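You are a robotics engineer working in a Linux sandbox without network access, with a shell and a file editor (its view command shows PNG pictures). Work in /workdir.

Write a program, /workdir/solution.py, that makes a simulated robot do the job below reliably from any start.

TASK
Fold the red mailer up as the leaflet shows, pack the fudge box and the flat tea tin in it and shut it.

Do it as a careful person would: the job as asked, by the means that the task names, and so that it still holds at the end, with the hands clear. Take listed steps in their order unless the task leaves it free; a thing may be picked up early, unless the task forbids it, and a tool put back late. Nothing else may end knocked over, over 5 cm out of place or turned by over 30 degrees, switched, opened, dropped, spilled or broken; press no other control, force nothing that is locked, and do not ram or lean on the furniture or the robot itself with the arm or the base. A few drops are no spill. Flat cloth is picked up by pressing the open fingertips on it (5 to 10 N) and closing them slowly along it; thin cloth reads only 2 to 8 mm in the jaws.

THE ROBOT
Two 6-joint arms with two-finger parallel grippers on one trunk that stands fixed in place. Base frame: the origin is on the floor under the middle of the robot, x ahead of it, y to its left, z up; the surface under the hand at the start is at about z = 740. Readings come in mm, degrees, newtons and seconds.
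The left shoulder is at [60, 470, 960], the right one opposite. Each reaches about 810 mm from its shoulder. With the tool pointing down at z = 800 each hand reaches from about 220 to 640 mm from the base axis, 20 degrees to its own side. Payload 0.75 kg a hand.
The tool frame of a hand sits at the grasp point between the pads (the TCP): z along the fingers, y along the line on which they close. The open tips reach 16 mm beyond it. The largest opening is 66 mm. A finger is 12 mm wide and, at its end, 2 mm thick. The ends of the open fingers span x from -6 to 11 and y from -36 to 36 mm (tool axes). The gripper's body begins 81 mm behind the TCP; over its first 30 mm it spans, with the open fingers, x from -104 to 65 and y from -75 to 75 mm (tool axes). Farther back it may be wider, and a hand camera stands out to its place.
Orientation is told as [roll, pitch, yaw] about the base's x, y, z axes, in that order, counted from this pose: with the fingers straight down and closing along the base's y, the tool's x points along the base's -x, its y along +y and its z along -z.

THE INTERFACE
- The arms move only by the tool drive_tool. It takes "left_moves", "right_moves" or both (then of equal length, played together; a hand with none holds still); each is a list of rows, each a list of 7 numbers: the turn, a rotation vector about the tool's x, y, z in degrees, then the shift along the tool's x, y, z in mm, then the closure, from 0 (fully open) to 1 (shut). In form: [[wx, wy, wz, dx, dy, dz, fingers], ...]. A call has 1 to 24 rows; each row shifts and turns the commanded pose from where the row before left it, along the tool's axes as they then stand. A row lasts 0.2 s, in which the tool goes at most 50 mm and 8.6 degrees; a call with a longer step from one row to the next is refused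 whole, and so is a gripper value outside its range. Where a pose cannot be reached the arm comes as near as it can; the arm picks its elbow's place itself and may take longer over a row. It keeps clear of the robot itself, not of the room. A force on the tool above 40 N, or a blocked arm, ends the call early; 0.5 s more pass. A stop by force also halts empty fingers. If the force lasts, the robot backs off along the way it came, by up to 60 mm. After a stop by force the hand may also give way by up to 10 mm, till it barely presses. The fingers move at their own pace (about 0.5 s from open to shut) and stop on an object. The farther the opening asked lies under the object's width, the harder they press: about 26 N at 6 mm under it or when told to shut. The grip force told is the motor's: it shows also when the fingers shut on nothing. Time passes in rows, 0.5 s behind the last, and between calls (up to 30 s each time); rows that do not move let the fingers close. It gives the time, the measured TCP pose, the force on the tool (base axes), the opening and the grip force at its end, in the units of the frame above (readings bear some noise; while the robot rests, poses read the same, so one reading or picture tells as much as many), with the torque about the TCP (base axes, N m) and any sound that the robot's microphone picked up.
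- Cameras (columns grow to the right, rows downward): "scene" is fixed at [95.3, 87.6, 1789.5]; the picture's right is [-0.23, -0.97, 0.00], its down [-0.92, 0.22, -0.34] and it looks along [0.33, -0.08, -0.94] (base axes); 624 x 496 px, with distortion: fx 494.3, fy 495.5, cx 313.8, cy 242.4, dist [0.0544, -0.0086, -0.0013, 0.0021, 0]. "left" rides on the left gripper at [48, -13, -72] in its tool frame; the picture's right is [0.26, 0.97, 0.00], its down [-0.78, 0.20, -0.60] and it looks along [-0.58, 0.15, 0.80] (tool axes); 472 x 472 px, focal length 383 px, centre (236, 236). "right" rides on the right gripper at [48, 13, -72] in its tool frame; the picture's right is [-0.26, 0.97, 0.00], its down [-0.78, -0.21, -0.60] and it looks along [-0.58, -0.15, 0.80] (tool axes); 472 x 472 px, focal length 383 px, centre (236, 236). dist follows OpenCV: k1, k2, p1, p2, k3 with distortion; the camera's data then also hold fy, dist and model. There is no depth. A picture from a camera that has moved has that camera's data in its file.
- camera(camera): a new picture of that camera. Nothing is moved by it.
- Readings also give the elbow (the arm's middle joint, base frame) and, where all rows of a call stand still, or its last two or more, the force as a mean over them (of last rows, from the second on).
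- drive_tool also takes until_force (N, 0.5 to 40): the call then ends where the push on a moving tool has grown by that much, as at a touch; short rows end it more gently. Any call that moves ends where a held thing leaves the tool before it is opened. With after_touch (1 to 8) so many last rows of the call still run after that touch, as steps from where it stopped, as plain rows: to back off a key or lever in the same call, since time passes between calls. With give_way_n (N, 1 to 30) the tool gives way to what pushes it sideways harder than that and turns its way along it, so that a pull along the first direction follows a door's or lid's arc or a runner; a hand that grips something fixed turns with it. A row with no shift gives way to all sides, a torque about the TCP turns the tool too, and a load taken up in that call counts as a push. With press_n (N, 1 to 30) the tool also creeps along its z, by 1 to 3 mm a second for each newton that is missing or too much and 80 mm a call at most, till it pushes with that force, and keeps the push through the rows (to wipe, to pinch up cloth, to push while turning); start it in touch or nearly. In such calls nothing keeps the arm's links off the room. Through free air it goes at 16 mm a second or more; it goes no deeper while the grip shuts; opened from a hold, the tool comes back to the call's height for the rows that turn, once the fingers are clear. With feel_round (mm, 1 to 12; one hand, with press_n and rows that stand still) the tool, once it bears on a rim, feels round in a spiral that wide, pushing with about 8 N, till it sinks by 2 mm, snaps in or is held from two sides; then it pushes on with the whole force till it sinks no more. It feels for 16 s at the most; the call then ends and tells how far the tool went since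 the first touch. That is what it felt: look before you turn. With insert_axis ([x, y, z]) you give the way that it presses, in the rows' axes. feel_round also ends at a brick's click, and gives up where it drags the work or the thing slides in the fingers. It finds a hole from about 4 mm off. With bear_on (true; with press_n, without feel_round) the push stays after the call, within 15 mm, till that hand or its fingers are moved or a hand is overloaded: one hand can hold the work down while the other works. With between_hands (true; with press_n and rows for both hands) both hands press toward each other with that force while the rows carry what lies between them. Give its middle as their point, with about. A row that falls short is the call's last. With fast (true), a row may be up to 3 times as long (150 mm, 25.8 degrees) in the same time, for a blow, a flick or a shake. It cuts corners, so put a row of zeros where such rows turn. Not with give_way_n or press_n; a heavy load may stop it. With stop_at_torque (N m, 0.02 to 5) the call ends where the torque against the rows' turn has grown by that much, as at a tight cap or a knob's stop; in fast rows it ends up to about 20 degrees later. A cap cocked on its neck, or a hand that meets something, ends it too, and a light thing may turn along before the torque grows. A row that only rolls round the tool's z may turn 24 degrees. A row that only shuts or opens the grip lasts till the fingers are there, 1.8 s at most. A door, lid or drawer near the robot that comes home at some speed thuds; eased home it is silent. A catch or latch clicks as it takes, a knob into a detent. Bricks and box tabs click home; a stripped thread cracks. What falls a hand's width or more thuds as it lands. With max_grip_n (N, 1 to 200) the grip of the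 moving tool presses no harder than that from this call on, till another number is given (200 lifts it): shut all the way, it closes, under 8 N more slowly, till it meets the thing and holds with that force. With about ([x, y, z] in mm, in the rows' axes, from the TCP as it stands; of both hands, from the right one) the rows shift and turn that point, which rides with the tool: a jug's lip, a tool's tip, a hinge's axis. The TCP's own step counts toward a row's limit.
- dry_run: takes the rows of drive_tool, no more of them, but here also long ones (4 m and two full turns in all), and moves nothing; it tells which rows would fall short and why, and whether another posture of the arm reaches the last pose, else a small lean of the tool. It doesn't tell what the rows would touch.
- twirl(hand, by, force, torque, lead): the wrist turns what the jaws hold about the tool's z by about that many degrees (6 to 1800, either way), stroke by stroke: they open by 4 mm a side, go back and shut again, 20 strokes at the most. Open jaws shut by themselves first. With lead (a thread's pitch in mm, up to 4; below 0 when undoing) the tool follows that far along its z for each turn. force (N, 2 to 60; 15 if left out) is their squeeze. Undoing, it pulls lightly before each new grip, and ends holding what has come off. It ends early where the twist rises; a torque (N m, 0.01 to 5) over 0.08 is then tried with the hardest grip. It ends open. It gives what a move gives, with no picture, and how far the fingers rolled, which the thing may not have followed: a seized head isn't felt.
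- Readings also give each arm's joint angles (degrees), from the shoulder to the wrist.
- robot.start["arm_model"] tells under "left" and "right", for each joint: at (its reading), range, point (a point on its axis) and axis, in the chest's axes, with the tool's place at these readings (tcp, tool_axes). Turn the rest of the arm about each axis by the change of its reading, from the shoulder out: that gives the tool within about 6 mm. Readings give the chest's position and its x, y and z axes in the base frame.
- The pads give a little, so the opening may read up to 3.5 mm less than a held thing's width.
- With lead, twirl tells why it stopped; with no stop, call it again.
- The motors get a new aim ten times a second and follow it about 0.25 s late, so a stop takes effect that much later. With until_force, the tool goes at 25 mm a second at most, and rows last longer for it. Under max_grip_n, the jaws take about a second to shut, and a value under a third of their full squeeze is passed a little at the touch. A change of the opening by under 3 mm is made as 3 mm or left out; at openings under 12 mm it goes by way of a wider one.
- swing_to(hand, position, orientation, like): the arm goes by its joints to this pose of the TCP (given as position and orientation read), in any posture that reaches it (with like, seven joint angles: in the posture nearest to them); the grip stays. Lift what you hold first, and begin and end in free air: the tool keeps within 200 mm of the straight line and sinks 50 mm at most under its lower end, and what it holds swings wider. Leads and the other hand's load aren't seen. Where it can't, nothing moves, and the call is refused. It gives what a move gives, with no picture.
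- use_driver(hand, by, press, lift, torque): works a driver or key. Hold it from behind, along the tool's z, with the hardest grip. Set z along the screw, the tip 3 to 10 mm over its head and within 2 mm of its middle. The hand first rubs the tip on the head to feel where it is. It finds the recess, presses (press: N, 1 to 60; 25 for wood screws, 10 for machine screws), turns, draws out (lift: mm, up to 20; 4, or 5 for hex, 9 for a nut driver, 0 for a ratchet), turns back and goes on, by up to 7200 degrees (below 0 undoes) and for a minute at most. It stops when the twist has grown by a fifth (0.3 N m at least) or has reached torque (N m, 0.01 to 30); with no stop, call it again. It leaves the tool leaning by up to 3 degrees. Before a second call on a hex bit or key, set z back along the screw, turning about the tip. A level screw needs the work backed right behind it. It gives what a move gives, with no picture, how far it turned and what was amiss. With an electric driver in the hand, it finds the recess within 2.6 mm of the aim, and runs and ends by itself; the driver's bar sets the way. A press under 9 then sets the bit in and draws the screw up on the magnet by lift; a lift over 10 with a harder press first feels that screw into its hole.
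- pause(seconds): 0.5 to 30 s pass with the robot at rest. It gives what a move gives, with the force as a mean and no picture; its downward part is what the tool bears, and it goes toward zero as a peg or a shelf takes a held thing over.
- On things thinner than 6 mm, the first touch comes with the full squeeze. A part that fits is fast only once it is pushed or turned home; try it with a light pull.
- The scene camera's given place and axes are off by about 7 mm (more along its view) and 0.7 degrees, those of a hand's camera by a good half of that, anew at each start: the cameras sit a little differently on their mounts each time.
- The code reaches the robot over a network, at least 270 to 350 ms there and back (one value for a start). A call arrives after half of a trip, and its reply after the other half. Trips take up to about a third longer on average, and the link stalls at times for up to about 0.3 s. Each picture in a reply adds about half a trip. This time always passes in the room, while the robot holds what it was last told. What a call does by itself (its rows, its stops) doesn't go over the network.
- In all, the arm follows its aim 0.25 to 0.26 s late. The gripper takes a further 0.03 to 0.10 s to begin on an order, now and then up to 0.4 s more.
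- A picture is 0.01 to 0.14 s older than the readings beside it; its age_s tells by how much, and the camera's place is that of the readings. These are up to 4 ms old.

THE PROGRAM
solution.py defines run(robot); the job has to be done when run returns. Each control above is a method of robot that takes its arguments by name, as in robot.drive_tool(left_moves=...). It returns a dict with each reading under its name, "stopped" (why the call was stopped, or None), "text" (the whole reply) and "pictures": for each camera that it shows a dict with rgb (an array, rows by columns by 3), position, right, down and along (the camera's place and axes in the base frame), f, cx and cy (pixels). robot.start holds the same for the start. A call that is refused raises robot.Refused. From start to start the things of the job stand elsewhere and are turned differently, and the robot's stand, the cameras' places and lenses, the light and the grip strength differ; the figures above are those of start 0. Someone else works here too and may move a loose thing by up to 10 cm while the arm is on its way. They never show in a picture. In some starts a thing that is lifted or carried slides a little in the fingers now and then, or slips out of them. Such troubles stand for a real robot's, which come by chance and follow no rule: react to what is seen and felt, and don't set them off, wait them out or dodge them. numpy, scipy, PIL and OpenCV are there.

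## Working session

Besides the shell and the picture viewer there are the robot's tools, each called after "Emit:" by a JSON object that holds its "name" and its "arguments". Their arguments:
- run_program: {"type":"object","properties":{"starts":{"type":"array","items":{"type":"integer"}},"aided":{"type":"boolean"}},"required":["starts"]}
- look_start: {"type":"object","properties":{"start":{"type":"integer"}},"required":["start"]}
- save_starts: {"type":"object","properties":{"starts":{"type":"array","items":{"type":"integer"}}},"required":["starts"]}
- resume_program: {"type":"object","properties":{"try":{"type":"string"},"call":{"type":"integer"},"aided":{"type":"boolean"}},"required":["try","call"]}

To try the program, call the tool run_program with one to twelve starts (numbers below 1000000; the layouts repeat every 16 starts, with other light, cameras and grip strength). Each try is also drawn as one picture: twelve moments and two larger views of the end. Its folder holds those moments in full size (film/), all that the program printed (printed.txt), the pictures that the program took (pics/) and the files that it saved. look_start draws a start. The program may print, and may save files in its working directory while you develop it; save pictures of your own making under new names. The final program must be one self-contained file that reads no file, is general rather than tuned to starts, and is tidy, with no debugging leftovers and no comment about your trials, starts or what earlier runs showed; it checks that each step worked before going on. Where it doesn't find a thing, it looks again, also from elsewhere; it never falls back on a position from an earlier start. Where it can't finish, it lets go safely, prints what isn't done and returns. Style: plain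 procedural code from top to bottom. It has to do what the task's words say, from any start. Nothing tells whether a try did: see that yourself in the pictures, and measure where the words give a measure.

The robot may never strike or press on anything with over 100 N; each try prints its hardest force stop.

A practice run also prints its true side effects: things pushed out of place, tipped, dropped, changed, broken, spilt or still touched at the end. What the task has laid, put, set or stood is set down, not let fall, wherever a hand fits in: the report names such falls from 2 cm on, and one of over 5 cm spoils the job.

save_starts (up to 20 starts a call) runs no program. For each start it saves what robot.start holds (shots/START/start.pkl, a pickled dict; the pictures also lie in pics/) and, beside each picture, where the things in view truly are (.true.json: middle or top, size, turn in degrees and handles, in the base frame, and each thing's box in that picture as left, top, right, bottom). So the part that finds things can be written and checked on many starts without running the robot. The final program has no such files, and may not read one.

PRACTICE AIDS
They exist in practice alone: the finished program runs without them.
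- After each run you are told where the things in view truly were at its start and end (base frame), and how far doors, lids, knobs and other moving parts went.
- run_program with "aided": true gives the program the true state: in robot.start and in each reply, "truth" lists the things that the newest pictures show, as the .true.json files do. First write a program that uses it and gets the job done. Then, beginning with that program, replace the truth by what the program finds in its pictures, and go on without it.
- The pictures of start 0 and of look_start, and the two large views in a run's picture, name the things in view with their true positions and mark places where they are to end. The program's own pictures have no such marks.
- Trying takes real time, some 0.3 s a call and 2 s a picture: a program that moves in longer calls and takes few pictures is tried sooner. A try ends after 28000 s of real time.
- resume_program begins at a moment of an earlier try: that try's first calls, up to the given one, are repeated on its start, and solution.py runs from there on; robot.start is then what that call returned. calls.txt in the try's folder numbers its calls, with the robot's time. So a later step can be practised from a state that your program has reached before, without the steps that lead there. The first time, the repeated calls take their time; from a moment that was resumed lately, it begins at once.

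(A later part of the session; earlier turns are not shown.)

```bash
cd /workdir; cat dev/rs.py; python3 dev/rs.py 060 063 076
```

```text
import glob,re,sys,numpy as np
rows=[]
for d in sorted(sum([glob.glob(f'runs/{p}_start*') for p in sys.argv[1:]],[])):
    cur=None
    for l in open(d+'/log.txt'):
        m=re.match(r'\[\d+ \d+s\] (at|roll \d+) (?:gap \S+ )?([lr]):\[(.*?)\] e\[(.*?)\] F\[(.*?)\] \|(.*)',l)
        if not m: continue
        S=m[2].upper(); g=lambda k:float((re.findall(S+k+r'=(-?\d+)',m[6]) or [0])[0])
        if m[1]=='at': cur={}; rows.append((d[5:]+S,cur))
        cur[m[1]]=(np.abs(np.array(m[3].split(),float)),np.array(m[5].split(),float),g('top'),g('in'))
for n,c in sorted(rows,key=lambda r:r[1].get('roll 4',[[0,0,0]])[0][2]):
    if 'roll 8' in c: print(n[:3],n[9:].ljust(3),'at %2.0f/%2.0f'%c['at'][2:],' | '.join('%4.1f %4.1f F%2.0f %2.0f %3.0f/%3.0f'%(c[k][0][0],c[k][0][2],abs(c[k][1][0]),c[k][1][2],*c[k][2:]) for k in ('roll 3','roll 4','roll 5','roll 6')),'| %3.0f/%3.0f'%c['roll 8'][2:])
076 50R at 48/23 98.0 64.2 F 2  1  48/ 23 | 86.3 63.4 F 9  5  63/ 23 | 76.6 59.6 F 2  5  86/ 32 | 73.7 53.1 F 3  8  94/ 45 |  98/ 62
076 50L at 17/19 96.0 66.0 F 3  0  17/ 16 | 87.0 64.3 F14  6  33/ 16 | 82.7 62.9 F13 12  79/ 16 | 72.9 53.7 F 4  6  99/ 35 |  99/ 59
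076 52L at 16/20 96.9 65.5 F 4  1  16/ 16 | 87.9 64.3 F11  6  26/ 16 | 83.8 62.7 F17 15  70/ 16 | 74.7 54.7 F 2  6  97/ 38 |  96/ 64
076 48L at 54/29 97.4 65.1 F 2  1  54/ 29 | 84.2 65.2 F 3  2  59/ 29 | 77.1 59.5 F 2  4  80/ 34 | 74.1 52.3 F 3  6  96/ 43 |  99/ 60
076 54L at  2/32 97.0 66.6 F 3  1   0/ 29 | 88.2 65.9 F13  6  11/ 29 | 82.0 63.5 F11 10  62/ 29 | 74.5 54.2 F 3  5  83/ 53 |  98/ 62
076 60L at  4/31 98.2 67.1 F 5  1   4/ 28 | 88.0 65.9 F12  6  12/ 28 | 82.7 64.0 F11 10  54/ 28 | 75.9 56.7 F 4  5  85/ 39 |  98/ 62
076 62L at  0/32 98.7 65.8 F 4  1   0/ 30 | 88.2 65.9 F11  5   8/ 30 | 82.4 64.2 F10 10  52/ 30 | 75.1 54.3 F 2  5  87/ 53 |  98/ 62
076 64L at  2/30 96.3 65.6 F 3  1   0/ 27 | 87.5 65.9 F15  8  14/ 27 | 81.5 62.9 F11  9  67/ 27 | 73.2 54.3 F 1  3  84/ 49 |  99/ 61
076 49L at  0/31 96.7 65.8 F 4 -0   0/ 28 | 87.2 66.0 F16  8  14/ 28 | 81.0 62.7 F11 10  70/ 28 | 73.3 55.7 F 3  6  83/ 54 |  98/ 62
076 57L at  2/32 99.2 67.3 F 3  1   2/ 29 | 88.7 66.0 F11  4  10/ 30 | 83.1 63.9 F11  9  52/ 30 | 79.6 58.7 F13 14  95/ 30 |  98/ 62
076 51L at  2/32 97.4 66.0 F 2  1   0/ 29 | 87.5 66.3 F15  8  13/ 29 | 81.5 63.6 F12 10  64/ 29 | 73.5 54.0 F 4  6  84/ 59 |  98/ 62
076 53L at  5/30 98.9 68.5 F 3  1   4/ 28 | 86.0 67.8 F 7  6  13/ 32 | 80.7 64.1 F 8  8  54/ 36 | 75.3 54.1 F 3  5  88/ 45 |  98/ 62
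076 48R at  4/32 98.5 68.2 F 3  0   4/ 29 | 87.0 68.1 F 6  4  12/ 33 | 80.8 64.2 F 8  8  59/ 36 | 74.3 56.3 F 1  5  84/ 44 |  92/ 70
076 60R at  5/29 97.9 68.6 F 3  0   5/ 27 | 86.6 68.1 F 7  4  12/ 30 | 80.2 63.8 F 9  7  58/ 34 | 73.5 57.1 F 4  6  80/ 41 |  90/ 70
076 64R at  0/31 98.4 68.7 F 3  1   0/ 29 | 87.0 68.3 F 9  6  12/ 36 | 80.8 64.5 F 9  8  59/ 37 | 74.3 56.7 F 2  4  82/ 46 |  91/ 70
060 18L at  5/32 98.1 68.2 F 2  1   5/ 31 | 86.5 68.6 F 8  3  13/ 36 | 77.5 63.9 F 4  5  57/ 39 | 75.3 53.5 F 3  2  86/ 48 |  98/ 62
063 43R at  3/40 97.3 68.8 F 3  1   3/ 38 | 85.1 68.6 F 7  4  12/ 46 | 78.2 65.1 F 7  7  45/ 51 | 73.6 57.7 F 2  6  66/ 59 |  85/ 76
076 51R at  4/32 97.6 68.9 F 4  2   4/ 28 | 87.3 68.6 F 6  5  10/ 32 | 80.5 64.4 F 8  8  56/ 38 | 74.8 57.3 F 2  6  82/ 42 |  90/ 70
060 19L at  2/36 97.8 68.6 F 3  1   0/ 34 | 86.9 68.7 F11  5  14/ 42 | 81.3 64.2 F 9  9  63/ 42 | 75.2 57.1 F 3  6  76/ 53 |  98/ 62
060 28R at  9/26 98.1 68.3 F 2  1   9/ 25 | 86.9 68.7 F 7  2  17/ 27 | 79.6 63.2 F 7  7  66/ 32 | 74.8 55.3 F 2  5  83/ 48 |  92/ 70
063 38L at  2/34 97.9 68.4 F 3  2   0/ 32 | 85.9 68.7 F 9  5  11/ 38 | 79.7 64.7 F 8  8  56/ 41 | 74.5 56.5 F 2  6  80/ 50 |  98/ 62
063 47L at  2/34 97.9 68.8 F 3  1   0/ 32 | 85.5 68.9 F 6  4  10/ 39 | 78.2 64.7 F 5  8  48/ 44 | 75.1 54.0 F 3  5  88/ 46 |  98/ 62
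060 31L at  3/48 98.1 68.8 F 2  0   3/ 42 | 84.7 69.0 F 6  2   8/ 48 | 78.9 65.6 F 6  8  34/ 60 | 73.9 57.0 F 2  6  63/ 66 |  78/ 85
063 41L at  2/35 97.9 69.0 F 3  1   0/ 33 | 86.3 69.0 F 9  3  10/ 38 | 78.1 64.7 F 6  8  51/ 44 | 74.3 56.8 F 2  5  79/ 49 |  98/ 62
060 16L at  2/36 97.6 69.1 F 3  0   0/ 34 | 85.5 69.1 F 8  4  10/ 41 | 77.9 65.1 F 6  8  46/ 47 | 74.5 55.5 F 2  5  70/ 65 |  88/ 72
060 21R at  3/39 98.1 68.9 F 3  0   3/ 38 | 86.0 69.1 F 6  3  10/ 43 | 79.7 64.5 F 7  8  56/ 48 | 74.7 55.3 F 3  6  68/ 75 |  88/ 74
063 32R at  9/35 98.3 68.9 F 3  1   9/ 33 | 86.5 69.1 F 7  3  16/ 36 | 80.1 63.7 F 7  8  67/ 40 | 75.0 56.7 F 3  5  79/ 51 |  90/ 71
063 40L at  2/36 97.5 69.6 F 4  1   0/ 34 | 86.7 69.1 F10  4  14/ 42 | 77.7 64.5 F 4  6  56/ 43 | 74.0 57.0 F 5  8  71/ 58 |  98/ 62
076 53R at  8/27 100.5 68.9 F 2  1   8/ 24 | 87.2 69.1 F 5  3  13/ 25 | 80.6 64.6 F 8  9  58/ 31 | 75.9 56.0 F 2  5  89/ 37 |  93/ 68
076 62R at  2/32 98.1 69.5 F 3  1   0/ 30 | 86.9 69.1 F 7  4   8/ 34 | 80.2 65.4 F 8  9  50/ 41 | 74.1 58.2 F 2  6  79/ 46 |  90/ 71
060 16R at  5/33 97.6 69.2 F 2  1   4/ 31 | 85.9 69.2 F 8  4  14/ 37 | 79.9 64.5 F 8  8  60/ 40 | 73.9 55.3 F 3  4  83/ 52 |  92/ 71
063 43L at  0/42 98.6 69.3 F 2  1   0/ 40 | 86.2 69.2 F 8  4  10/ 48 | 79.1 65.8 F 7  8  43/ 55 | 74.4 57.4 F 3  7  65/ 66 |  85/ 78
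063 36L at  0/40 97.5 69.1 F 3  1   0/ 38 | 85.0 69.3 F 7  3   9/ 47 | 77.3 65.1 F 5  7  38/ 59 | 75.3 54.8 F 6  8  68/ 87 |  78/ 86
063 39R at  5/32 98.2 70.0 F 2  0   5/ 30 | 85.1 69.3 F 6  2  13/ 36 | 77.9 64.8 F 6  8  52/ 42 | 74.7 54.9 F 1  5  82/ 54 |  91/ 71
063 39L at  2/34 98.1 69.2 F 3  1   0/ 32 | 85.7 69.3 F 8  3  10/ 39 | 77.8 66.4 F 5  7  41/ 46 | 74.2 57.0 F 2  6  77/ 50 |  98/ 62
060 19R at 27/ 9 97.8 69.2 F 3  1  27/  9 | 85.3 69.4 F 4  2  28/  9 | 78.1 63.9 F 7  6  73/ 10 | 74.3 59.4 F 3 10  89/ 17 |  94/ 66
076 52R at  2/29 98.9 69.8 F 3  0   2/ 28 | 86.8 69.4 F 7  4   8/ 31 | 79.5 65.5 F 9  9  53/ 37 | 74.5 58.1 F 2  7  82/ 41 |  89/ 71
060 17L at  0/38 98.7 68.7 F 3  1   0/ 36 | 86.7 69.5 F 6  3   9/ 42 | 77.5 65.8 F 6  7  47/ 50 | 75.2 55.4 F 3  5  71/ 69 |  84/ 79
060 26L at  0/37 97.9 69.8 F 1  0   0/ 35 | 85.6 69.5 F 8  4  11/ 43 | 78.8 66.2 F 6  7  45/ 46 | 74.4 57.2 F 1  6  76/ 53 |  96/ 66
060 30L at  3/40 97.5 68.5 F 3 -0   3/ 38 | 85.7 69.5 F 6  3   9/ 43 | 79.6 65.9 F 7  9  41/ 53 | 74.5 57.5 F 1  6  69/ 60 |  95/ 67
063 45R at  4/36 98.1 69.5 F 3  0   4/ 34 | 85.8 69.5 F 6  2   9/ 37 | 78.3 65.4 F 5  9  47/ 46 | 74.3 55.5 F 3  6  76/ 61 |  89/ 73
060 30R at  3/40 98.0 69.8 F 2  1   3/ 38 | 85.0 69.6 F 5  2   8/ 42 | 78.7 66.0 F 7  9  40/ 54 | 74.2 59.3 F 1  6  69/ 55 |  90/ 72
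063 36R at  2/36 97.8 69.3 F 3  1   0/ 34 | 85.5 69.7 F 6  3   8/ 38 | 78.6 65.8 F 6  8  47/ 45 | 73.1 57.7 F 1  6  76/ 51 |  92/ 69
063 42R at  5/32 96.5 70.3 F 3  0   4/ 30 | 84.8 69.7 F 8  3  14/ 38 | 76.2 65.2 F 4  7  53/ 42 | 74.3 55.5 F 3  5  78/ 57 |  90/ 73
060 28L at  2/35 97.8 70.1 F 4 -0   0/ 33 | 85.6 69.8 F 7  3   9/ 40 | 80.5 65.9 F 8  8  40/ 48 | 75.0 57.4 F 2  6  74/ 52 |  91/ 72
076 54R at  4/31 96.7 69.9 F 3  0   3/ 29 | 85.2 69.8 F 5  3   6/ 30 | 78.8 66.5 F 7  8  31/ 48 | 73.7 60.7 F 3  7  62/ 48 |  89/ 70
060 18R at  5/31 97.1 69.4 F 3  0   5/ 29 | 86.0 69.9 F 8  4  13/ 33 | 79.3 64.7 F 8  8  64/ 37 | 73.7 57.2 F 3  6  81/ 49 |  90/ 70
063 42L at  4/33 97.3 69.5 F 3  1   4/ 31 | 85.0 70.1 F 6  3  14/ 38 | 76.1 65.7 F 5  6  47/ 47 | 74.0 57.8 F 4  7  75/ 50 |  99/ 62
063 47R at  6/31 98.0 69.5 F 3  1   5/ 29 | 85.6 70.2 F 6  4  13/ 35 | 77.2 66.2 F 6  6  45/ 43 | 74.6 56.1 F 2  4  83/ 47 |  92/ 68
063 40R at 25/11 97.9 68.7 F 3  1  25/ 10 | 83.5 70.4 F 3  2  28/ 10 | 78.4 66.1 F 6  6  56/ 14 | 75.2 59.9 F 4  9  88/ 15 |  93/ 67
076 57R at  7/24 96.6 71.2 F 3  1   7/ 22 | 85.6 70.4 F 6  3  13/ 26 | 77.7 66.0 F 7  6  48/ 36 | 74.2 61.4 F 3  7  70/ 36 |  91/ 68
060 17R at 26/10 97.2 70.7 F 2  0  25/ 10 | 83.4 70.6 F 3  1  26/ 10 | 77.1 65.5 F 5  7  59/ 14 | 75.3 60.4 F 6  9  83/ 16 |  91/ 68
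060 21L at  0/40 98.3 70.7 F 3  0   0/ 38 | 84.9 70.6 F 4  1   6/ 44 | 78.7 65.5 F 6  8  32/ 62 | 75.1 59.1 F 3  6  58/ 64 |  85/ 76
063 45L at  0/41 97.3 69.5 F 3 -0   0/ 39 | 84.7 70.6 F 5  2   5/ 42 | 78.4 66.3 F 7  8  29/ 62 | 73.6 58.7 F 2  7  59/ 64 |  84/ 78
076 49R at  4/31 98.9 70.6 F 3  1   4/ 29 | 86.4 70.6 F 7  3   9/ 31 | 80.3 66.5 F 7  8  45/ 42 | 75.4 59.2 F 2  7  82/ 42 |  91/ 70
060 26R at  0/38 97.5 70.2 F 2  1   0/ 36 | 84.7 71.0 F 6  4   8/ 43 | 77.0 66.5 F 5  8  42/ 55 | 73.3 59.0 F 2  7  69/ 57 |  88/ 73
063 38R at  5/35 97.8 71.2 F 3  1   5/ 34 | 83.9 71.3 F 4  2   6/ 36 | 78.1 66.7 F 6  7  25/ 58 | 73.8 59.4 F 2  7  59/ 58 |  90/ 70
060 31R at 50/ 0 98.2 70.4 F 2  1  50/  0 | 83.8 71.4 F 3  1  50/  0 | 76.1 64.3 F 2  4  77/  3 | 74.2 59.3 F 3  7  92/  6 |  97/ 63
063 41R at  4/33 97.2 69.5 F 3  1   4/ 31 | 85.7 71.5 F 5  2  12/ 38 | 77.8 66.1 F 4  6  45/ 48 | 75.0 57.0 F 3  6  76/ 56 |  91/ 70
060 31R at 67/ 3 98.0 70.8 F 4  2  65/  3 | 83.3 72.2 F 3  2  65/  3 | 74.4 70.7 F 4 10  67/  0 | 69.4 70.3 F 4 17  75/  0 |  88/  0
```

```bash
cd /workdir; cat src/40_acts.py src/50_walls.py; grep -nE -B16 -A3 '!! 154' runs/076_start56/log.txt | cut -c1-250
```

```text
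# ---------------------------------------------------------------- working on the mailer

def along_box(v):
    return rot_z(STATE["box"][2]) @ np.array(v, float)


def tool(fingers, x):
    """Tool axes from directions in the mailer's frame."""
    return frame(along_box(fingers), along_box(x))


def own(hand, v):
    """A point or direction that is told for the right hand, mirrored for the left."""
    return np.array(v, float) * [END[hand], 1, 1]


def leaning(hand, tilt, toward, roll):
    """Axes of a tool whose top leans to the heading `toward` and whose x has the heading `roll`.

    Headings count from the hand's own end of the mailer (0) to the lid (90)."""
    if hand == "left":
        toward, roll = 180 - toward, 180 - roll
    return rot_z(STATE["box"][2] + toward) @ rot_y(tilt) @ rot_z(roll - toward - 180) @ TOOL_DOWN


def spot(point, axes, at=TIP, gap=None, push=(0, 0, 0)):
    """A station in the mailer's frame."""
    return station(to_room(point), axes, at, gap, along_box(push))


def shifted(goal, by=(0, 0, 0), back=0.0, **changes):
    """A station without its push, moved in the mailer's frame and drawn back along the fingers."""
    return dict(goal, **{"point": goal["point"] + along_box(by) - back * goal["axes"][:, 2], "push": np.zeros(3), **changes})


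def here(hand):
    return station(true_point(hand), wanted_pose(hand)[1])


def tip_place(hand, at=TIP):
    return to_box(true_point(hand, at))


def bent(name, angle):
    """The folds with one panel at an angle; an inner wall shares its angle with the narrow wall top."""
    if name.endswith("inner"):
        top = np.interp(angle, [0, 105], [0, 90])
        return {**STATE["folds"], name: angle - top, name.replace("inner", "top"): top}
    return {**STATE["folds"], name: angle}


def crease(name, folds):
    """A panel's crease at its middle, the way out along the panel, and the way that its inner face looks."""
    _, out, place, _ = PANELS[name]
    axes, origin = panel_poses(folds)[name]
    return origin + axes @ (out * place + UP * CARD / 2), axes @ out, axes @ UP


def go_aloft(robot, hand):
    swing_joints(robot, {hand: [np.r_[ALOFT, STATE[hand]["want"][3:]]]}, rest=0)


def travel_to(robot, hand, q, gap=None):
    """Takes a free hand to a posture; the wrist turns high up at the side."""
    now = STATE[hand]["want"]
    postures = [np.r_[ALOFT, now[3:]], np.r_[ALOFT, q[3:]], q]
    if q[4] * now[4] < 0:
        middle = np.r_[ALOFT, (now[3:] + q[3:]) / 2]
        middle[4] = 25 * np.sign(now[4])
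        swing_joints(robot, {hand: [postures.pop(0), middle]}, rest=0)
        swing_to(robot, hand, np.r_[middle[:4], 25 * np.sign(q[4]), middle[5]])
    swing_joints(robot, {hand: postures}, gap=gap)
    if np.linalg.norm(lag(hand)) > 12:
        say("resync", hand)
        swing_to(robot, hand, q)


def travel(robot, hand, goal, near=(0, 0, 0, 0, 60, 0)):
    """Takes a free hand to a station, in the posture nearest to `near`."""
    q = inverse(hand, goal["point"] - goal["axes"] @ goal["at"], goal["axes"], near)
    if not within_limits(q):
        raise Failed(f"the {hand} arm cannot reach {np.round(goal['point'])}")
    travel_to(robot, hand, q, goal["gap"])


def watch(robot, hands, *names):
    """Brings free hands to where they see the mailer from the side, and measures it; the named folds may be far off."""
    for hand in hands:
        if np.abs(STATE[hand]["want"] - WATCHING).max() > 0.1:
            travel_to(robot, hand, WATCHING, 66.0)
    survey(robot, hands, names)


def lies_at(place, within):
    return np.all(np.abs((STATE["box"] - place) * [1, 1, 0] + wrap(STATE["box"][2] - place[2]) * UP) < within)


def check_hold(robot, holder, *names):
    """Looks whether the mailer is still where the holding hand went for it."""
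    before = STATE["box"]
    watch(robot, [OTHER[holder]], *names)
    if not lies_at(before, [14, 14, 8]):
        raise Failed("the mailer has moved")


def check_grip(hand, what):
    if not 1.0 < opening(hand) < 5:
        raise Failed(f"the {hand} hand has missed the {what}")


def leading_corner(axes, way=-UP):
    """The corner of the shut fingertips that comes first when they move along `way` in the mailer's frame."""
    return TIP + [5, 1.5, 0] * np.clip(5 * along_box(way) @ axes, -1, 1)


def finger_tip(axes, side, gap):
    """The inner edge of the tip of that open finger which lies towards `side`."""
    return TIP + [0, np.sign(axes[:, 1] @ along_box(side)) * gap / 2, 0]


def hold_down(robot, hand, place, lean, push=(0, 0, -14), above=(0, 0, 90)):
    axes = leaning(hand, *lean)
    goal = spot(own(hand, place), axes, leading_corner(axes), gap=0.0)
    travel(robot, hand, shifted(goal, own(hand, above)))
    move(robot, {hand: [shifted(goal, 12 * UP)]}, step=15, rest=0)
    move(robot, {hand: [goal, dict(goal, push=along_box(own(hand, push)))]}, step=4)
    return goal


def lift_off(robot, hands, by=70.0):
    goals = {hand: here(hand) for hand in hands}
    move(robot, {hand: [goal] for hand, goal in goals.items()}, rest=0)
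    move(robot, {hand: [shifted(goal, k * UP) for k in (8, by)] for hand, goal in goals.items()}, step=15)


def prise_up(robot, hand, name, length, beside, x, force):
    """Butts an upright fingertip against the edge of a flat panel and lets friction take the panel up."""
    pivot, out, _ = crease(name, bent(name, 0))
    axes = tool(-UP - 0.14 * out, x)
    at = finger_tip(axes, out, 44)
    edge = (pivot + beside + out * length) * [1, 1, 0]
    travel(robot, hand, spot(edge + 6 * out + 70 * UP, axes, at, 44.0))
    move(robot, {hand: [spot(edge + 6 * out + 8 * UP, axes, at)]}, step=15, rest=0)
    move(robot, {hand: [spot(edge + 5 * out, axes, at, push=-7 * UP)]}, step=3)
    say("table", hand, at)
    move(robot, {hand: [spot(edge, axes, at, push=-force * out - 3 * UP)]}, step=2)
    say("edge", hand, at)
    beside = beside + out * np.clip((tip_place(hand, at) - edge) @ out, -4, 1)
    route = []
    for angle in np.linspace(0, 95, 12)[1:]:
        pivot, way, face = crease(name, bent(name, angle))
        route.append(spot(pivot + beside + way * length - face, axes, at, push=-force * cos(angle) * out - 5 * sin(angle) * UP))
    move(robot, {hand: route}, step=7, rest=0)
    say("top", hand, at)
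    move(robot, {hand: [spot(pivot + beside + way * (length + 16), axes, at)]}, step=6)


def let_go(robot, hand, gap=30.0):
    p, axes = wanted_pose(hand)
    goal = station(p + axes @ TIP, axes)
    move(robot, {hand: [goal, dict(goal, gap=gap)]}, step=3, rest=2)
    move(robot, {hand: [shifted(goal, 30 * UP, 50)]}, step=10, rest=0)


# ---------------------------------------------------------------- front and back wall

# For wall angles of 0, 30, 60, 90, 120, 140 and 160: the ear's angle, and the fingers' slant within the ear's plane.
WALL_ANGLES = [0, 30, 60, 90, 120, 140, 160]
EAR_GRIPS = {"front": ([45, 40, 25, 0, -12, -24, -34], [0, 15, 32, 45, 45, 42, 37], -1, [0, 0, 0, 90, 50, -50]),
             "back": ([45, 40, 25, 0, -20, -30, -35], [0, 15, 28, 30, 30, 28, 24], 1, [0, 0, 0, -110, -50, 150])}


def ear_grip(wall, angle, ear=None, gap=None, down=0.0):
    """The right hand on a wall's right ear, close to the ear's crease."""
    ears, slants, flip, _ = EAR_GRIPS[wall]
    slant, name = np.interp(angle, WALL_ANGLES, slants), f"right {wall} ear"
    folds = {wall: angle, name: np.interp(angle, WALL_ANGLES, ears) if ear is None else ear}
    (pivot, up, _), out = crease(wall, folds), crease(name, folds)[1]
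    axes = tool(-out * cos(slant) - up * sin(slant), flip * (out * sin(slant) - up * cos(slant)))
    return spot(pivot + [85, 0, 0] + 42 * up + 11 * out, axes, gap=gap, push=-down * UP)


def raise_wall(robot, wall, top=150.0):
    """Takes a wall by its ear and bends it far enough over that it springs back to about upright."""
    name, folds = f"right {wall} ear", STATE["folds"]
    bring_to(robot, BLANK_PLACE, [8, 14, 6])
    hold = hold_down(robot, "left", [25, -4, CARD], (22, -2, 180))
    say("hold", "left")
    check_hold(robot, "left")
    for tries in range(4):
        if folds[wall] > 25 or folds[name] > 35:
            break
        if tries == 3:
            raise Failed(f"the {name} does not come up")
        prise_up(robot, "right", name, 46.8, 67 * PANELS[wall][1] + [0, 3, 0], [0, -1, 0], 12)
        folds[name] = 45.0
        lift_off(robot, ["right"], 50)
        check_hold(robot, "left", name)
    start, middle = max(folds[wall], 0.0), max(folds[wall], 60.0)
    grip = ear_grip(wall, start, folds[name], 17.0)
    travel(robot, "right", shifted(grip, 50 * UP, 55), EAR_GRIPS[wall][3])
    move(robot, {"right": [shifted(grip, back=55)]}, step=12, rest=0)
    move(robot, {"right": [grip]}, step=6)
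    say("around", "right")
    move(robot, {"right": [dict(grip, gap=0.0)]}, step=2, rest=3)
    say(f"grip {opening('right')}", "right")
    check_grip("right", name)
    move(robot, {"right": [ear_grip(wall, a, down=a / 12) for a in np.linspace(start, middle, 11)[1:]]}, step=5)
    folds.update({wall: 60, name: 25})
    say("60", "right")
    lift_off(robot, ["left"], 14)
    outside = shifted(hold, [-160, 0, 0])
    move(robot, {"left": [shifted(outside, 14 * UP)]}, step=20, rest=0)
    move(robot, {"left": [outside, dict(outside, push=-9 * UP)]}, step=4)
    say("outside", "left")
    move(robot, {"right": [ear_grip(wall, a, down=np.interp(a, [120, top], [5, 10])) for a in np.linspace(middle, top, 16)[1:]]},
         step=5, rest=3)
    dwell(robot, 12)
    folds.update({wall: top, name: -25})
    say("over", SIDE)
    move(robot, {"right": [ear_grip(wall, a, down=4) for a in np.linspace(top, 98, 8)[1:]]}, step=6)
    folds.update({wall: 85, name: 3})
    say("back", "right")
    grip = ear_grip(wall, 90, gap=24.0)
    move(robot, {"right": [grip, shifted(grip, back=70)]}, step=8, rest=0)
    move(robot, {"right": [shifted(grip, [40, 0, 70], 70)]}, step=15, rest=0)
    lift_off(robot, ["left"])
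    watch(robot, SIDE, wall, name)
    return folds[wall] > 81
35-[106 264s] grip 2.0 r:[ 91.  -94.4   9.2] e[-1.4 -0.9 -0.4] F[ 5. -4.  8.] | Rfe=47 box 340 22 741 yaw -80 tilt 0
36-[107 268s] 60 r:[ 95.3 -74.1  37.5] e[ 0.3 -5.6 -2.7] F[-1. -2.  0.] | F=53 Rfe=28 box 339 21 741 yaw -81 tilt 0
37-[111 276s] outside l:[-184.3   -4.7    5.8] e[-2.6 -0.2  0.9] F[-2. -2. 21.] | F=56 Rfe=27 box 344 19 742 yaw -82 tilt 0
38-[114 297s] over l:[-184.3   -4.4    5.7] e[-2.5  0.1  0.8] F[-5. -3. 21.] r:[ 97.2 -21.9  27.9] e[ 2.6 -4.1  0.8] F[ 8. -7. 21.] | F=146 Lfe=-27 Rfe=-26 box 344 19 741 yaw -82 tilt 0
39-[115 302s] back r:[ 98.3 -47.7  40.3] e[ 2.3 -1.4 -2.8] F[-4.  5. -2.] | F=98 Lfe=-12 box 343 19 742 yaw -82 tilt 0
40-   ~~ 126 agree 0.83 box [339.4  17.9 -82.7] err [-1.4  0.2 -0.3] F=87(87) Lfe=-2(-12) Rfe=-2(-2)
41-[126 331s] DONE standing the front wall up | F=87 Lfe=-12 box 342 20 742 yaw -82 tilt 0
42-[130 349s] hold l:[-22.9  -4.7   6.2] e[-2.5 -0.8  1.4] F[-3.  1. 25.] | F=87 Lfe=-12 box 342 20 741 yaw -82 tilt 0
43-   ~~ 132 agree 0.80 box [339.5  17.2 -82.7] err [-1.2 -0.3 -0.2] Lfe=-5(-12)
44-[136 363s] table r:[139.5  67.    0.5] e[ 2.7 -3.   0.5] F[ 5. -6. 15.] | F=87 Lfe=-12 box 342 20 741 yaw -82 tilt 0
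45-[137 364s] edge r:[129.4  66.6   0.8] e[-2.4 -3.4  0.8] F[14. -4.  6.] | F=87 Lfe=-12 box 342 20 741 yaw -82 tilt 0
46-[138 368s] top r:[84.1 67.1 44.3] e[ 4.6 -3.1 -4.2] F[ 4. -4.  0.] | F=87 Lfe=-12 Rbe=90 box 343 20 741 yaw -81 tilt 0
47-   ~~ 145 agree 0.82 box [340.5  17.5 -82. ] err [-1.3 -0.5 -0.4] Lfe=-7(-12) Rbe=46(45)
48-[151 402s] around r:[93.4 91.6  9.1] e[ 0.8 -1.9 -0.4] F[ 2. -4.  2.] | F=87 Lfe=-12 Rbe=45 box 343 20 741 yaw -81 tilt 0
49-[152 404s] grip 2.0 r:[91.6 92.  10. ] e[-1.  -1.5  0.5] F[ 3. -5.  3.] | F=87 Lfe=-12 Rbe=46 box 343 20 741 yaw -81 tilt 0
50-[153 408s] 60 r:[98.4 66.2 34.4] e[ 3.5 -2.3 -5.8] F[-1.  4. -1.] | B=52 F=87 Lfe=-12 Rbe=25 box 341 19 741 yaw -83 tilt 0
51:   !! 154 stopped in row 4 (left hand): the force on the tool passed its limit at 40 N (the readings are from after the stop); the commanded pose is now the mea
52-[154 409s] AGAIN standing the back wall up a move was stopped (stopped in row 4 (left hand): the force on the tool passed its limit at 40 N (the readings are from after the stop); the commanded pose is now the measured one) | B=54 F=87 Lfe=-12 Rbe
53-   ~~ 168 agree 0.60 box [328.7  17.5 -85.2] err [-8.  -0.4  0.2] F=101(87) B=4 Lfe=-2(-12) Lout=8(1) Rout=8(-0)
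54-[168 444s] AGAIN standing the back wall up the mailer does not look as it should | F=87 Lfe=-12 Rbe=44 box 338 20 765 yaw -85 tilt 27
```

```bash
cd /workdir; cat dev/harness.py; grep -c "held thing" runs/076_start*/log.txt runs/063_start*/log.txt; grep -B1 "held thing" runs/076_start5[0-2]/log.txt | cut -c1-200
```

```text
import pickle, os, traceback
np.set_printoptions(linewidth=220, suppress=True, precision=1)
DEV = dict(n=0, truth=None, log=[], parts={})
SHORT = {'front wall':'F','back wall':'B','lid':'LID','tuck flap':'TUCK'}
for _s in ('left','right'):
    for _a,_b in (('front ear','fe'),('back ear','be'),('outer wall','out'),('wall top','top'),('inner wall','in'),('lid wing','wing')): SHORT[_s+' '+_a]=_s[0].upper()+_b
def note_(*a):
    line=' '.join(map(str,a)); open('log.txt','a').write(line+'\n')
    if not DEV.get('quiet'): print(line)
class Spy:
    def __init__(s, r): s.r=r; s.start=r.start; s.Refused=r.Refused; DEV['truth']=r.start.get('truth')
    def __getattr__(s, name):
        def call(**k):
            r=getattr(s.r,name)(**k); DEV['n']+=1
            if r.get('truth') is not None: DEV['truth']=r['truth']; angles()
            if r.get('stopped'): note_('   !!',DEV['n'],r['stopped'][:150])
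            odd={a:b for a,b in r.items() if not a.startswith(('left','right','chest')) and a not in('stopped','text','clock','truth','pictures','taken')}
            odd.pop('stops so far',0); odd={a:b for a,b in odd.items() if not a.startswith('stopped')}
            if odd: note_('   ##',DEV['n'],odd)
            return r
        return call
def angles():
    t=DEV['truth'] or []; o={SHORT[a['name'][11:]]:a['now'] for a in t if 'now' in a}
    for side,S in (('left','L'),('right','R')):
        w=[a for a in t if a['name'][11:]==side+' inner wall']
        if w and S+'top' not in o and S+'out' in o and w[0].get('handles'):
            w=w[0]; d=np.array(w['handles'][0])-w['pivot']; out=np.cross(UP,w['axis']); tot=np.degrees(np.arctan2(d[2],d@out))%360
            o[S+'top']=wrap(tot-o[S+'out']-o[S+'in'])
    DEV['parts'].update(o)
    m=[(a['centre'],a['yaw'],a['tilt']) for a in t if a['name']=='red mailer']
    return ' '.join(f'{k}={v:.0f}' for k,v in sorted(o.items()) if abs(v)>=2 and not (k[1:] in ('in','out','top','be','fe') and DEV.get('terse') and abs(v-90)<7))+(' box %.0f %.0f %.0f yaw %.0f tilt %.0f'%(*m[0][0],m[0][1],m[0][2]) if m else '')
def say(tag='',hands=(),at=TIP):
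    s=''
    for h in ([hands] if isinstance(hands,str) else hands):
        p,ax=wanted_pose(h); s+=f' {h[0]}:{to_box(true_point(h,at))} e{(true_point(h,at)-p-ax@at)@rot_z(STATE["box"][2])} F{np.round(force_on(h)@rot_z(STATE["box"][2]))}'
    line=f'[{DEV["n"]} {STATE["reply"].get("clock",0):.0f}s] {tag}{s} | {angles()}'
    open('log.txt','a').write(line+'\n'); pickle.dump((STATE,DEV['n'],DEV['truth'],DEV['parts']),open(f'{DEV["n"]}.ck','wb'))
    if not DEV.get('quiet'): print(line)
def snap(robot,cam,name):
    p=look(robot,cam); cv2.imwrite(f'{name}.png',p['rgb'][...,::-1]); pickle.dump((p,DEV['truth'],{k:v for k,v in STATE.items()}),open(name+'.pic','wb')); return p
def checkpoint(name):
    print('CHECKPOINT',name,'call',DEV['n'],'clock',STATE['reply'].get('clock')); pickle.dump((STATE,DEV['n'],DEV['truth'],DEV['parts']),open(name+'.ck','wb'))
def restore(path):
    s,DEV['n'],DEV['truth'],*p=pickle.load(open('/workdir/runs/'+path+'.ck','rb')); STATE.update(s); DEV['parts'].update(*p); STATE['folds']=defaultdict(float,STATE.get('folds',{}))
_run=run
def run(robot):
    try: main(Spy(robot))
    except Failed as e: print('FAILED',e)
    except Exception: print(traceback.format_exc()[-900:])
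def bx(v): return rot_z(STATE['box'][2])@np.array(v,float)
def stn(p,ax,**k):
    if 'push' in k: k['push']=bx(k['push'])
    return station(to_room(p),ax,**k)
def goto(robot,h,p,ax,gap=0.0,at=TIP):
    swing_joints(robot,{h:[inverse(h,to_room(p)-ax@at,ax,STATE[h]['want'])]},gap=gap)
def hyst(robot,h):
    q0=STATE[h]['want'].copy(); out=[]
    for w in [1,.6,.2,-.2,-.5,-.8,-1.1,-1.4,-1.8,-1.2,-.6,0,.5,.8,1.1,1.4,1.8,-1,1,-1]:
        STATE[h]['way']=np.full(6,float(w)); send(robot,{h:[(*aim_for(h),1.0)]*2}); print(w,np.round((true_joints(h)-q0)/FRICTION,1))
    STATE[h]['way']=-np.ones(6)
PIV={'front wall':(0,-51.5),'back wall':(0,51.5),'left outer wall':(-88,0),'right outer wall':(88,0)}
def tbox():
    t=DEV['truth'] or []; m=[a for a in t if a['name']=='red mailer']
    if not m: return None
    A=[(0,0)];B=[m[0]['centre'][:2]]
    for a in t:
        if a['name'][11:] in PIV: A.append(PIV[a['name'][11:]]); B.append(a['pivot'][:2])
    A=np.array(A,float);B=np.array(B,float)
    return fit(lambda b:(A@rot_z(b[2])[:2,:2].T+b[:2]-B).ravel(),[*m[0]['centre'][:2],m[0]['yaw']],[5,5,.5],[1],3)
def track():
    b=tbox()
    if b is None: return
    if 'gauge' not in STATE: STATE['gauge']=STATE['box']-b
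    STATE['box']=b+STATE['gauge']
LONG={'F':'front','B':'back','LID':'lid','TUCK':'tuck'}
for _s in ('left','right'):
    for _a,_b in (('front ear','fe'),('back ear','be'),('outer','out'),('top','top'),('inner','in'),('wing','wing')): LONG[_s[0].upper()+_b]=_s+' '+_a
def seen(robot,**k):
    """truth stands in for vision; k = expected (for dry runs)"""
    angles(); track(); STATE['folds'].update({LONG[a]:b for a,b in DEV['parts'].items()})

def tpos(h,at=TIP):
    b=tbox()
    return to_box(true_point(h,at),b+STATE['gauge']) if b is not None else None
def stepwise(robot,routes,tag='',**k):
    for i in range(max(map(len,routes.values()))):
        move(robot,{h:[r[i]] for h,r in routes.items()},rest=0,**k)
        s=''
        for h in SIDE:
            at=routes[h][i]['at'] if h in routes else TIP; p,ax=wanted_pose(h)
            s+=f' {h[0]}:{tpos(h,at)} e{(true_point(h,at)-p-ax@at)@rot_z(STATE["box"][2])} F{np.round(force_on(h)@rot_z(STATE["box"][2]))}'
        print(f'{tag}{i}{s} | {angles()}')

def true_item(name):
    t=[a for a in DEV['truth'] if a['name'].startswith(name)]
    if t: DEV['item'+name]=(t[0]['centre'],t[0]['yaw'],t[0]['tilt'])
    c,yaw,tilt=DEV['item'+name]; b=STATE['box']-STATE['gauge']
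    return np.r_[to_room(to_box(c,b))[:2],yaw+STATE['gauge'][2]]
def items_said():
    b=STATE['box']-STATE['gauge']
    note_('   items',[(a['name'][:5],to_box(a['centre'],b).round(),round(wrap(a['yaw']-b[2],180)),a['tilt']) for a in DEV['truth'] if a['name'][0]=='f'])



DEBUG={}
def say_fit(**k): DEBUG.update(k)
def say_plain(*a): note_('   ..',*a)
_look,_measure,_match_item=look,measure,match_item
def look(robot,c):
    p=_look(robot,c); p['truth']=DEV['truth']; return p
def keep(pics,tag,extra=None,**more):
    """pictures with the truth that goes with them"""
    import copy
    tr={}; DEV['fresh']={}
    for p in pics:
        DEV['truth']=p.get('truth'); old=dict(DEV['parts']); DEV['parts'].clear(); angles(); DEV['fresh'].update(DEV['parts']); DEV['parts'].update({**old,**DEV['fresh']})
        for a in DEV['truth'] or []: tr[a['name']]=a
    DEV['truth']=list(tr.values()); angles()
    pickle.dump(dict(pics=[dict({k:v for k,v in p.items() if k not in ('red','arm','card','truth')},rgb=cv2.imencode('.png',p['rgb'])[1]) for p in pics],truth=DEV['truth'],parts=dict(DEV['parts']),fresh=DEV['fresh'],tbox=tbox(),state=copy.deepcopy(STATE),tag=tag,extra=extra,**more),open(f'v{DEV["n"]:03d}.set','wb'))
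def measure(pics,box,folds,names):
    keep(pics,'survey',names); b,f,a=_measure(pics,box,folds,names); t=tbox(); s=f'   ~~ {DEV["n"]} agree {a:.2f} box {b} '
    if t is not None:
        STATE.setdefault('gauge',b-t); s+=f'err {wrap(b-t-STATE["gauge"])} '
    s+=' '.join(f'{k}={f[LONG[k]]:.0f}'+(f'({DEV["fresh"][k]:.0f})' if k in DEV['fresh'] else '') for k in LONG if (LONG[k] in names and len(names)<9) or (abs(f[LONG[k]]-DEV['fresh'][k])>5 if k in DEV['fresh'] else abs(f[LONG[k]]-folds.get(LONG[k],0))>6))
    note_(s); return b,f,a
def match_item(p,name,middle,reach,top,*more):
    keep([p],'item',name,args=(middle,reach,top,*more)); sc,x=_match_item(p,name,middle,reach,top,*more)
    t=[a for a in DEV['truth'] if a['name']==name]
    note_(f'   ** {DEV["n"]} {name[:5]} {p["name"]} top {top} {sc:.2f} {x}',*([t[0]['centre'],t[0]['yaw']] if t else [])); return sc,x
def auto_restore(robot,paths):
    def d(path):
        r=pickle.load(open('/workdir/runs/'+path+'.ck','rb'))[0]['reply']
        return sum(np.abs(np.array(r[h+'_position'])-robot.start[h+'_position']).sum() for h in SIDE)
    path=min(paths,key=d); print('restoring',path,round(d(path),1)); restore(path); return path
runs/076_start48/log.txt:0
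runs/076_start49/log.txt:3
runs/076_start50/log.txt:1
runs/076_start51/log.txt:0
runs/076_start52/log.txt:0
runs/076_start53/log.txt:0
runs/076_start54/log.txt:0
runs/076_start56/log.txt:0
runs/076_start57/log.txt:1
runs/076_start60/log.txt:0
runs/076_start62/log.txt:0
runs/076_start64/log.txt:3
runs/063_start32/log.txt:0
runs/063_start36/log.txt:1
runs/063_start38/log.txt:0
runs/063_start39/log.txt:1
runs/063_start40/log.txt:1
runs/063_start41/log.txt:1
runs/063_start42/log.txt:1
runs/063_start43/log.txt:0
runs/063_start45/log.txt:0
runs/063_start47/log.txt:0
runs/076_start50/log.txt-[653 1849s] shut (10, 84, -12) 38 38.1 l:[-16.1   7.6 156.4] e[-2.1 -0.6 -0.8] F[4. 4. 3.] | B=91 F=90 LID=7 Lin=86 Ltop=93 Lwing=90 Rfe=90 Rin=86 Rout=90 Rtop=93 Rwing=86 TUC
runs/076_start50/log.txt:   !! 654 stopped in row 9 (left hand): the held thing left the tool; the commanded pose is now the measured one
```

```bash
cd /workdir; diff src_064/60_rolls.py src/60_rolls.py | head -120; for b in 060 063 076; do echo $b; for t in "hold r" "hold l" "around l" "at l" "roll 2.* l" "roll 3.* l" "at r" "roll 3.* r"; do echo -n "$t: "; grep -hE "\] $t:" runs/${b}_start*/log.txt | sed -E 's/.* e\[([^]]*)\].*/\1/' | awk '{printf "%s ",$3}'; echo; done; done
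```

```text
9,13c9,14
< def on_inner_wall(hand, outer, inner, radius):
<     """A point on the outside of an inner wall, and the way that the wall folds there."""
<     name = f"{hand} inner"
<     pivot, way, face = crease(name, {**bent(name, inner), f"{hand} outer": outer})
<     return pivot + radius * way - face * CARD / 2, face
---
> def inner_grip(hand, angles, slope=None, gap=None, down=0.0):
>     """The jaws on the inner wall of a side whose three creases are at `angles`, with the fingers at `slope` to the table."""
>     slope = sum(angles) if slope is None else slope
>     pivot, way, _ = crease(f"{hand} inner", dict(zip(side_parts(hand), angles)))
>     axes = tool(own(hand, [-cos(slope), 0.14, -sin(slope)]), [0, -1, 0])
>     return spot(pivot + [0, -14, 0] + 42 * way, axes, TIP - 16 * UP, gap, -down * UP)
17,18c18,19
<     """Prises an inner wall off the table and, by its root, stands the outer wall up."""
<     name, folds = f"{hand} inner", STATE["folds"]
---
>     """Prises an inner wall off the table, takes it and stands the outer wall up by it."""
>     names, folds = side_parts(hand), STATE["folds"]
20c21
<         if sum(folds[part] for part in side_parts(hand)) > 25:
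---
>         if sum(folds[part] for part in names) > 25:
23,25c24,26
<             raise Failed(f"the {name} wall does not come up")
<         prise_up(robot, hand, name, 55.7, [0, -30, 0], [0, 1, 0], 9)
<         folds.update(zip(side_parts(hand), (5, 20, 20)))
---
>             raise Failed(f"the {hand} inner wall does not come up")
>         prise_up(robot, hand, names[2], 55.7, [0, -30, 0], [0, 1, 0], 9)
>         folds.update(zip(names, (5, 20, 20)))
28c29
<         check_hold(robot, OTHER[hand], *side_parts(hand))
---
>         check_hold(robot, OTHER[hand], *names)
30,42c31,45
<     axes, route = leaning(hand, 50, -5, 45), []
<     for outer, inner in zip(np.linspace(2, 83, 11), np.linspace(46, 52, 11)):
<         point, face = on_inner_wall(hand, outer, inner, 12)
<         route.append(spot(point + [0, -10, 0], axes, leading_corner(axes, face), 0.0, face * outer / 30))
<     travel(robot, hand, shifted(route[0], own(hand, [60, 0, 30]), 30), [0, 0, 0, -90, -50, -40])
<     move(robot, {hand: [shifted(route[0], own(hand, [50, 0, 0])), shifted(route[0])]}, step=7, rest=0)
<     say("under", hand, route[0]["at"])
<     move(robot, {hand: route[1:4]}, step=7, rest=0)
<     say("lifting", hand, route[0]["at"])
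<     move(robot, {hand: route[4:]}, step=7)
<     say("lifted", hand)
<     folds.update({f"{hand} outer": 40, f"{hand} top": 33, name: 4})
<     move(robot, {hand: [shifted(goal) for goal in route[:2:-1]] + [shifted(route[3], back=70)]}, step=10)
---
>     angles = [folds[part] for part in names]
>     grip = inner_grip(hand, angles, max(sum(angles), 55), 28.0)
>     travel(robot, hand, shifted(grip, 25 * UP, 50))
>     move(robot, {hand: [shifted(grip, back=40), grip]}, step=7)
>     say("around", hand, grip["at"])
>     squeeze(robot, hand, 0.0)
>     say(f"grip {opening(hand)}", hand, grip["at"])
>     check_grip(hand, "inner wall")
>     move(robot, {hand: [inner_grip(hand, angles, down=angles[0] / 30) for angles in np.linspace([5, 25, 25], [90, 0, 0], 11)]}, rest=2)
>     say("lifted", hand, grip["at"])
>     folds.update(zip(names, (43, 16, 16)))
>     grip = inner_grip(hand, [43, 16, 16], gap=24.0)
>     move(robot, {hand: [inner_grip(hand, angles) for angles in np.linspace([78, 4, 4], [43, 16, 16], 4)] + [grip]}, step=7, rest=2)
>     say("back", hand, grip["at"])
>     move(robot, {hand: [shifted(grip, back=45)]}, step=10, rest=0)
80c83
<             (97, 70.5, 24, 2, 1, 0, 17.5), (84, 71, 27, 1, 3, 1, 17.5), (77.5, 66.5, 27, 1, 4, 5, 17.5),
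---
>             (97, 69.5, 24, 2, 1, 0, 17.5), (84, 70, 27, 1, 3, 2, 17.5), (77.5, 66.5, 27, 1, 4, 5, 17.5),
82a86,90
> # A wall that has been rolled in and has sprung out again is stood up by the outer finger.
> SECOND_ROLL_WAY = [(112, 58, 21, 5, 0, 0, 52.0), (80, 63, 23, 3, 1, 0, 52.0), (46, 65, 25, 2, 2, 0, 50.0),
>                    (66, 65, 27, 1, 2, 0, 27.0), (77, 61, 27, 1, 2, 6, 15.0)] + ROLL_WAY[7:]
> # One that stands, with its tab not quite home, is taken from above.
> STANDING_WAY = [(72, z, 0, 16, 0, 0, 26.0) for z in (78, 50, 16)] + ROLL_WAY[-1:]
94c102,104
<     route = [astride(hand, *row) for row in ROLL_WAY]
---
>     outer, top, inner = (STATE["folds"][part] for part in side_parts(hand))
>     way = ROLL_WAY if top + inner < 85 else SECOND_ROLL_WAY if outer < 80 else STANDING_WAY
>     route = [astride(hand, *row) for row in way]
101,102c111,112
<         if lag(hand)[2] > 18:
<             move(robot, {hand: [shifted(here(hand)), shifted(route[4], 25 * UP, gap=30.0)]}, rest=0)
---
>         if lag(hand)[2] > 12:
>             move(robot, {hand: [shifted(here(hand)), shifted(astride(hand, *ROLL_WAY[4]), 25 * UP, gap=30.0)]}, rest=0)
139c149
<     clicks = STATE["clicks"]
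---
>     clicks, stood = STATE["clicks"], folds[names[0]] >= 80
146c156
<     if STATE["clicks"] == clicks or folds[names[0]] < 80:
---
>     if folds[names[0]] < 80 or not (stood or STATE["clicks"] > clicks):
060
hold r: 1. -2.1 -0.4 -1.3 -1.9 -0.1 -2.8 -1.6 -3.5 -2.8 1.4 -6.4 0.7 -1.4 -0.4 0.7 -1.9 0.1 -0.6 -0.2 0.3 -1.4 -1.3 -0.7 -0.7 1. -4.5 -0.8 -1.6 -2.1 -0.7 -5.5 -0.8 -2.1 -2.3 -0.4 -3.2 -1.5 -2.2 -3. -0.5 -3.6 -1. -1.5 -1.5 
hold l: -0.7 -0.6 -0.7 -4.3 -2.3 -3.5 1.2 1.3 1.1 1.1 -2.5 0.1 -0.6 -0.2 -0.1 0. -2.5 -2. -2. 0.9 0.8 0.9 -3.7 -0.1 -0.5 -0.6 -0.4 -0.7 -3.7 -2. -1.4 0.1 0.1 0.1 -3.5 -1.3 -2.3 0.5 0.4 0.6 0.3 -2.5 -1.7 -2.2 -0.1 -0.2 -0.1 -3.1 -0.9 -1.7 -0.1 -0.1 -0.2 -0.8 -2.4 -3.3 -1.8 -1.7 
around l: -0.8 0.2 -1.5 -3.3 -1.9 -0.3 1. -1.4 -3.5 -2.2 -3.4 -0.9 -1.6 
at l: -1.1 -0.9 -0.9 -1.3 -0.8 0.2 -0.7 -1.4 -0.5 
roll 2.* l: -1.2 -2.3 -2.4 -1.3 -0.7 -0.5 -1.5 -2. -2. 
roll 3.* l: -1.4 -1.8 -2.3 -1.9 0.2 -0.7 -0.4 -2. -1.7 
at r: -0.3 0.3 -0.6 -1.4 -1.8 -0.7 -1.1 -0.6 -0.2 0.6 
roll 3.* r: -1.3 0.2 -1.1 -1.3 -1.6 -0.3 -2.2 -0.7 0.3 -0.1 
063
hold r: 0.6 -5.1 -4.8 -6.1 -7.8 -9.3 0.2 -3. -0.6 -1.9 -3. -1.4 -1.6 -4. -2.6 -3.9 -0. -3. -0.4 -0.5 -1.3 -0. -2.3 -0.7 -2. -2.1 1. -2.9 -0.1 0.1 0.2 0.7 -4.4 -0.3 -1.8 -2.2 -0.2 -4.1 -1.3 -1.4 -1.3 0.3 -3.9 -1.1 -0.8 -1.2 -0.2 -4.2 -0.7 -1.5 -0.6 
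hold l: -0.3 -0.4 -0.4 -4.2 -0.3 -0.5 -0.5 -1.5 -2.2 -2.1 0.5 0.5 0.2 -3.1 -1.8 -2.7 -2.8 -0.2 -0. -0.1 -1.5 -0.9 -0.8 1. 1. 0.9 -2.1 -0.9 -1.5 0.1 -0.1 -0.3 -2. -1.9 -2.2 0.5 0.3 0.2 -4. -0.2 -1.4 0. 0. -0.3 -4.7 -1.5 -2.5 -1. -0.9 -1.1 -2.7 -3. -3.2 -0.1 -0.1 -0.3 -2.5 -4.2 -3.8 
around l: -1.5 -2.1 -2.9 -3. -1.8 -2.5 -3.4 -3.9 0.8 -0.2 -0.7 
at l: -0.7 -0.9 -0.7 -0.4 -0.6 -0.1 -2.3 0.4 -1.3 
roll 2.* l: -2. -2.1 -1.6 -1.1 -0.8 -1.8 -1.7 -0.6 -2.2 
roll 3.* l: -1.4 -2.1 -1.3 -0.9 -1.5 -1. -1.2 -1. -1.7 
at r: -1.2 -1.5 0.5 -0.2 -0.4 0.1 -0.3 -1. -0.6 -0.7 
roll 3.* r: -1.6 -1.2 0.7 -0.5 -1.8 -1. -0.2 -1.7 -1. -1. 
076
hold r: 0.3 -3.5 -4.4 -0.4 -0.6 -0.6 1.2 -2.6 0.4 -0.6 0.3 -0.5 1.3 -7.6 -3.9 0.6 -0. -0.2 -0. -0.9 -1. -1.2 -0.9 -2.7 0. -0.2 -2.3 -0.7 -0.6 -3.8 0.1 -3. -1.8 -1.8 -1.6 -1.2 -0.3 -3.8 -4.7 -4.5 0.1 -2. -1.9 -0.8 -1.9 -0.9 -1.2 -2.1 -3.1 -3.2 -0.1 -1.7 -1.8 -1.6 -1.7 0.8 -1.6 -0.9 -0.3 -0.2 -0.9 
hold l: -0.4 -0.4 -0.7 -3.5 -1.9 -1.7 0.5 0.5 0.4 -2.5 -1.6 -1.2 1.2 1.1 1. -3.7 -4.6 0.1 0.1 0.7 0.7 0.4 -2.8 -1.3 -1.2 1.2 1.1 0.9 -4. 0.3 -0.1 -0.6 -0.8 -0.9 -1.7 -3.9 -3.5 0. 0. -0.2 -1.7 -1.3 -2.1 1.4 1.4 -0.7 -0.3 -0.7 -3.1 -1.2 -2.5 0. -0.1 -0.2 -3. -2.7 -2.6 -0.1 -0.1 -0.3 -2.5 -2.8 -3. -0.4 -0.7 -0.7 -3.8 -2.3 -3.1 
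around l: -3.5 -1.5 0.4 -4.9 -4.4 -2.9 -5.6 -5.6 -4.1 -3.2 -3.6 -3.1 -2.3 -4.2 -5.5 -2.7 -0.9 -2.8 -3.8 -3.1 -3.4 -1.6 -2.1 -2.7 -3.1 -3.6 -3.3 -4.3 -3.4 -2.7 
at l: -2.5 -5. -2.3 -4. -3.7 -3.2 -2.7 -4.3 -0.6 -2. -1.9 -1.6 -2.9 -2.8 
roll 2.* l: -2.8 -5.4 -4.4 -5.5 -4.4 -4. -3.3 -6.2 -2.6 -2.8 -1.8 -2.5 -3.7 -4. 
roll 3.* l: -2.6 -4.4 -3.7 -4.7 -3.5 -3.5 -4. -4. -1. -2.9 -2.2 -2.4 -3.7 -3.9 
at r: -1.6 1.1 -0.7 -5.2 0.6 0.1 -0.3 0.7 1.4 -1. 0. -0.7 
roll 3.* r: -1.3 1.1 -1.6 -5.3 -0.6 0.3 -0.6 0.4 1.7 -0.9 0. -0.8 
```

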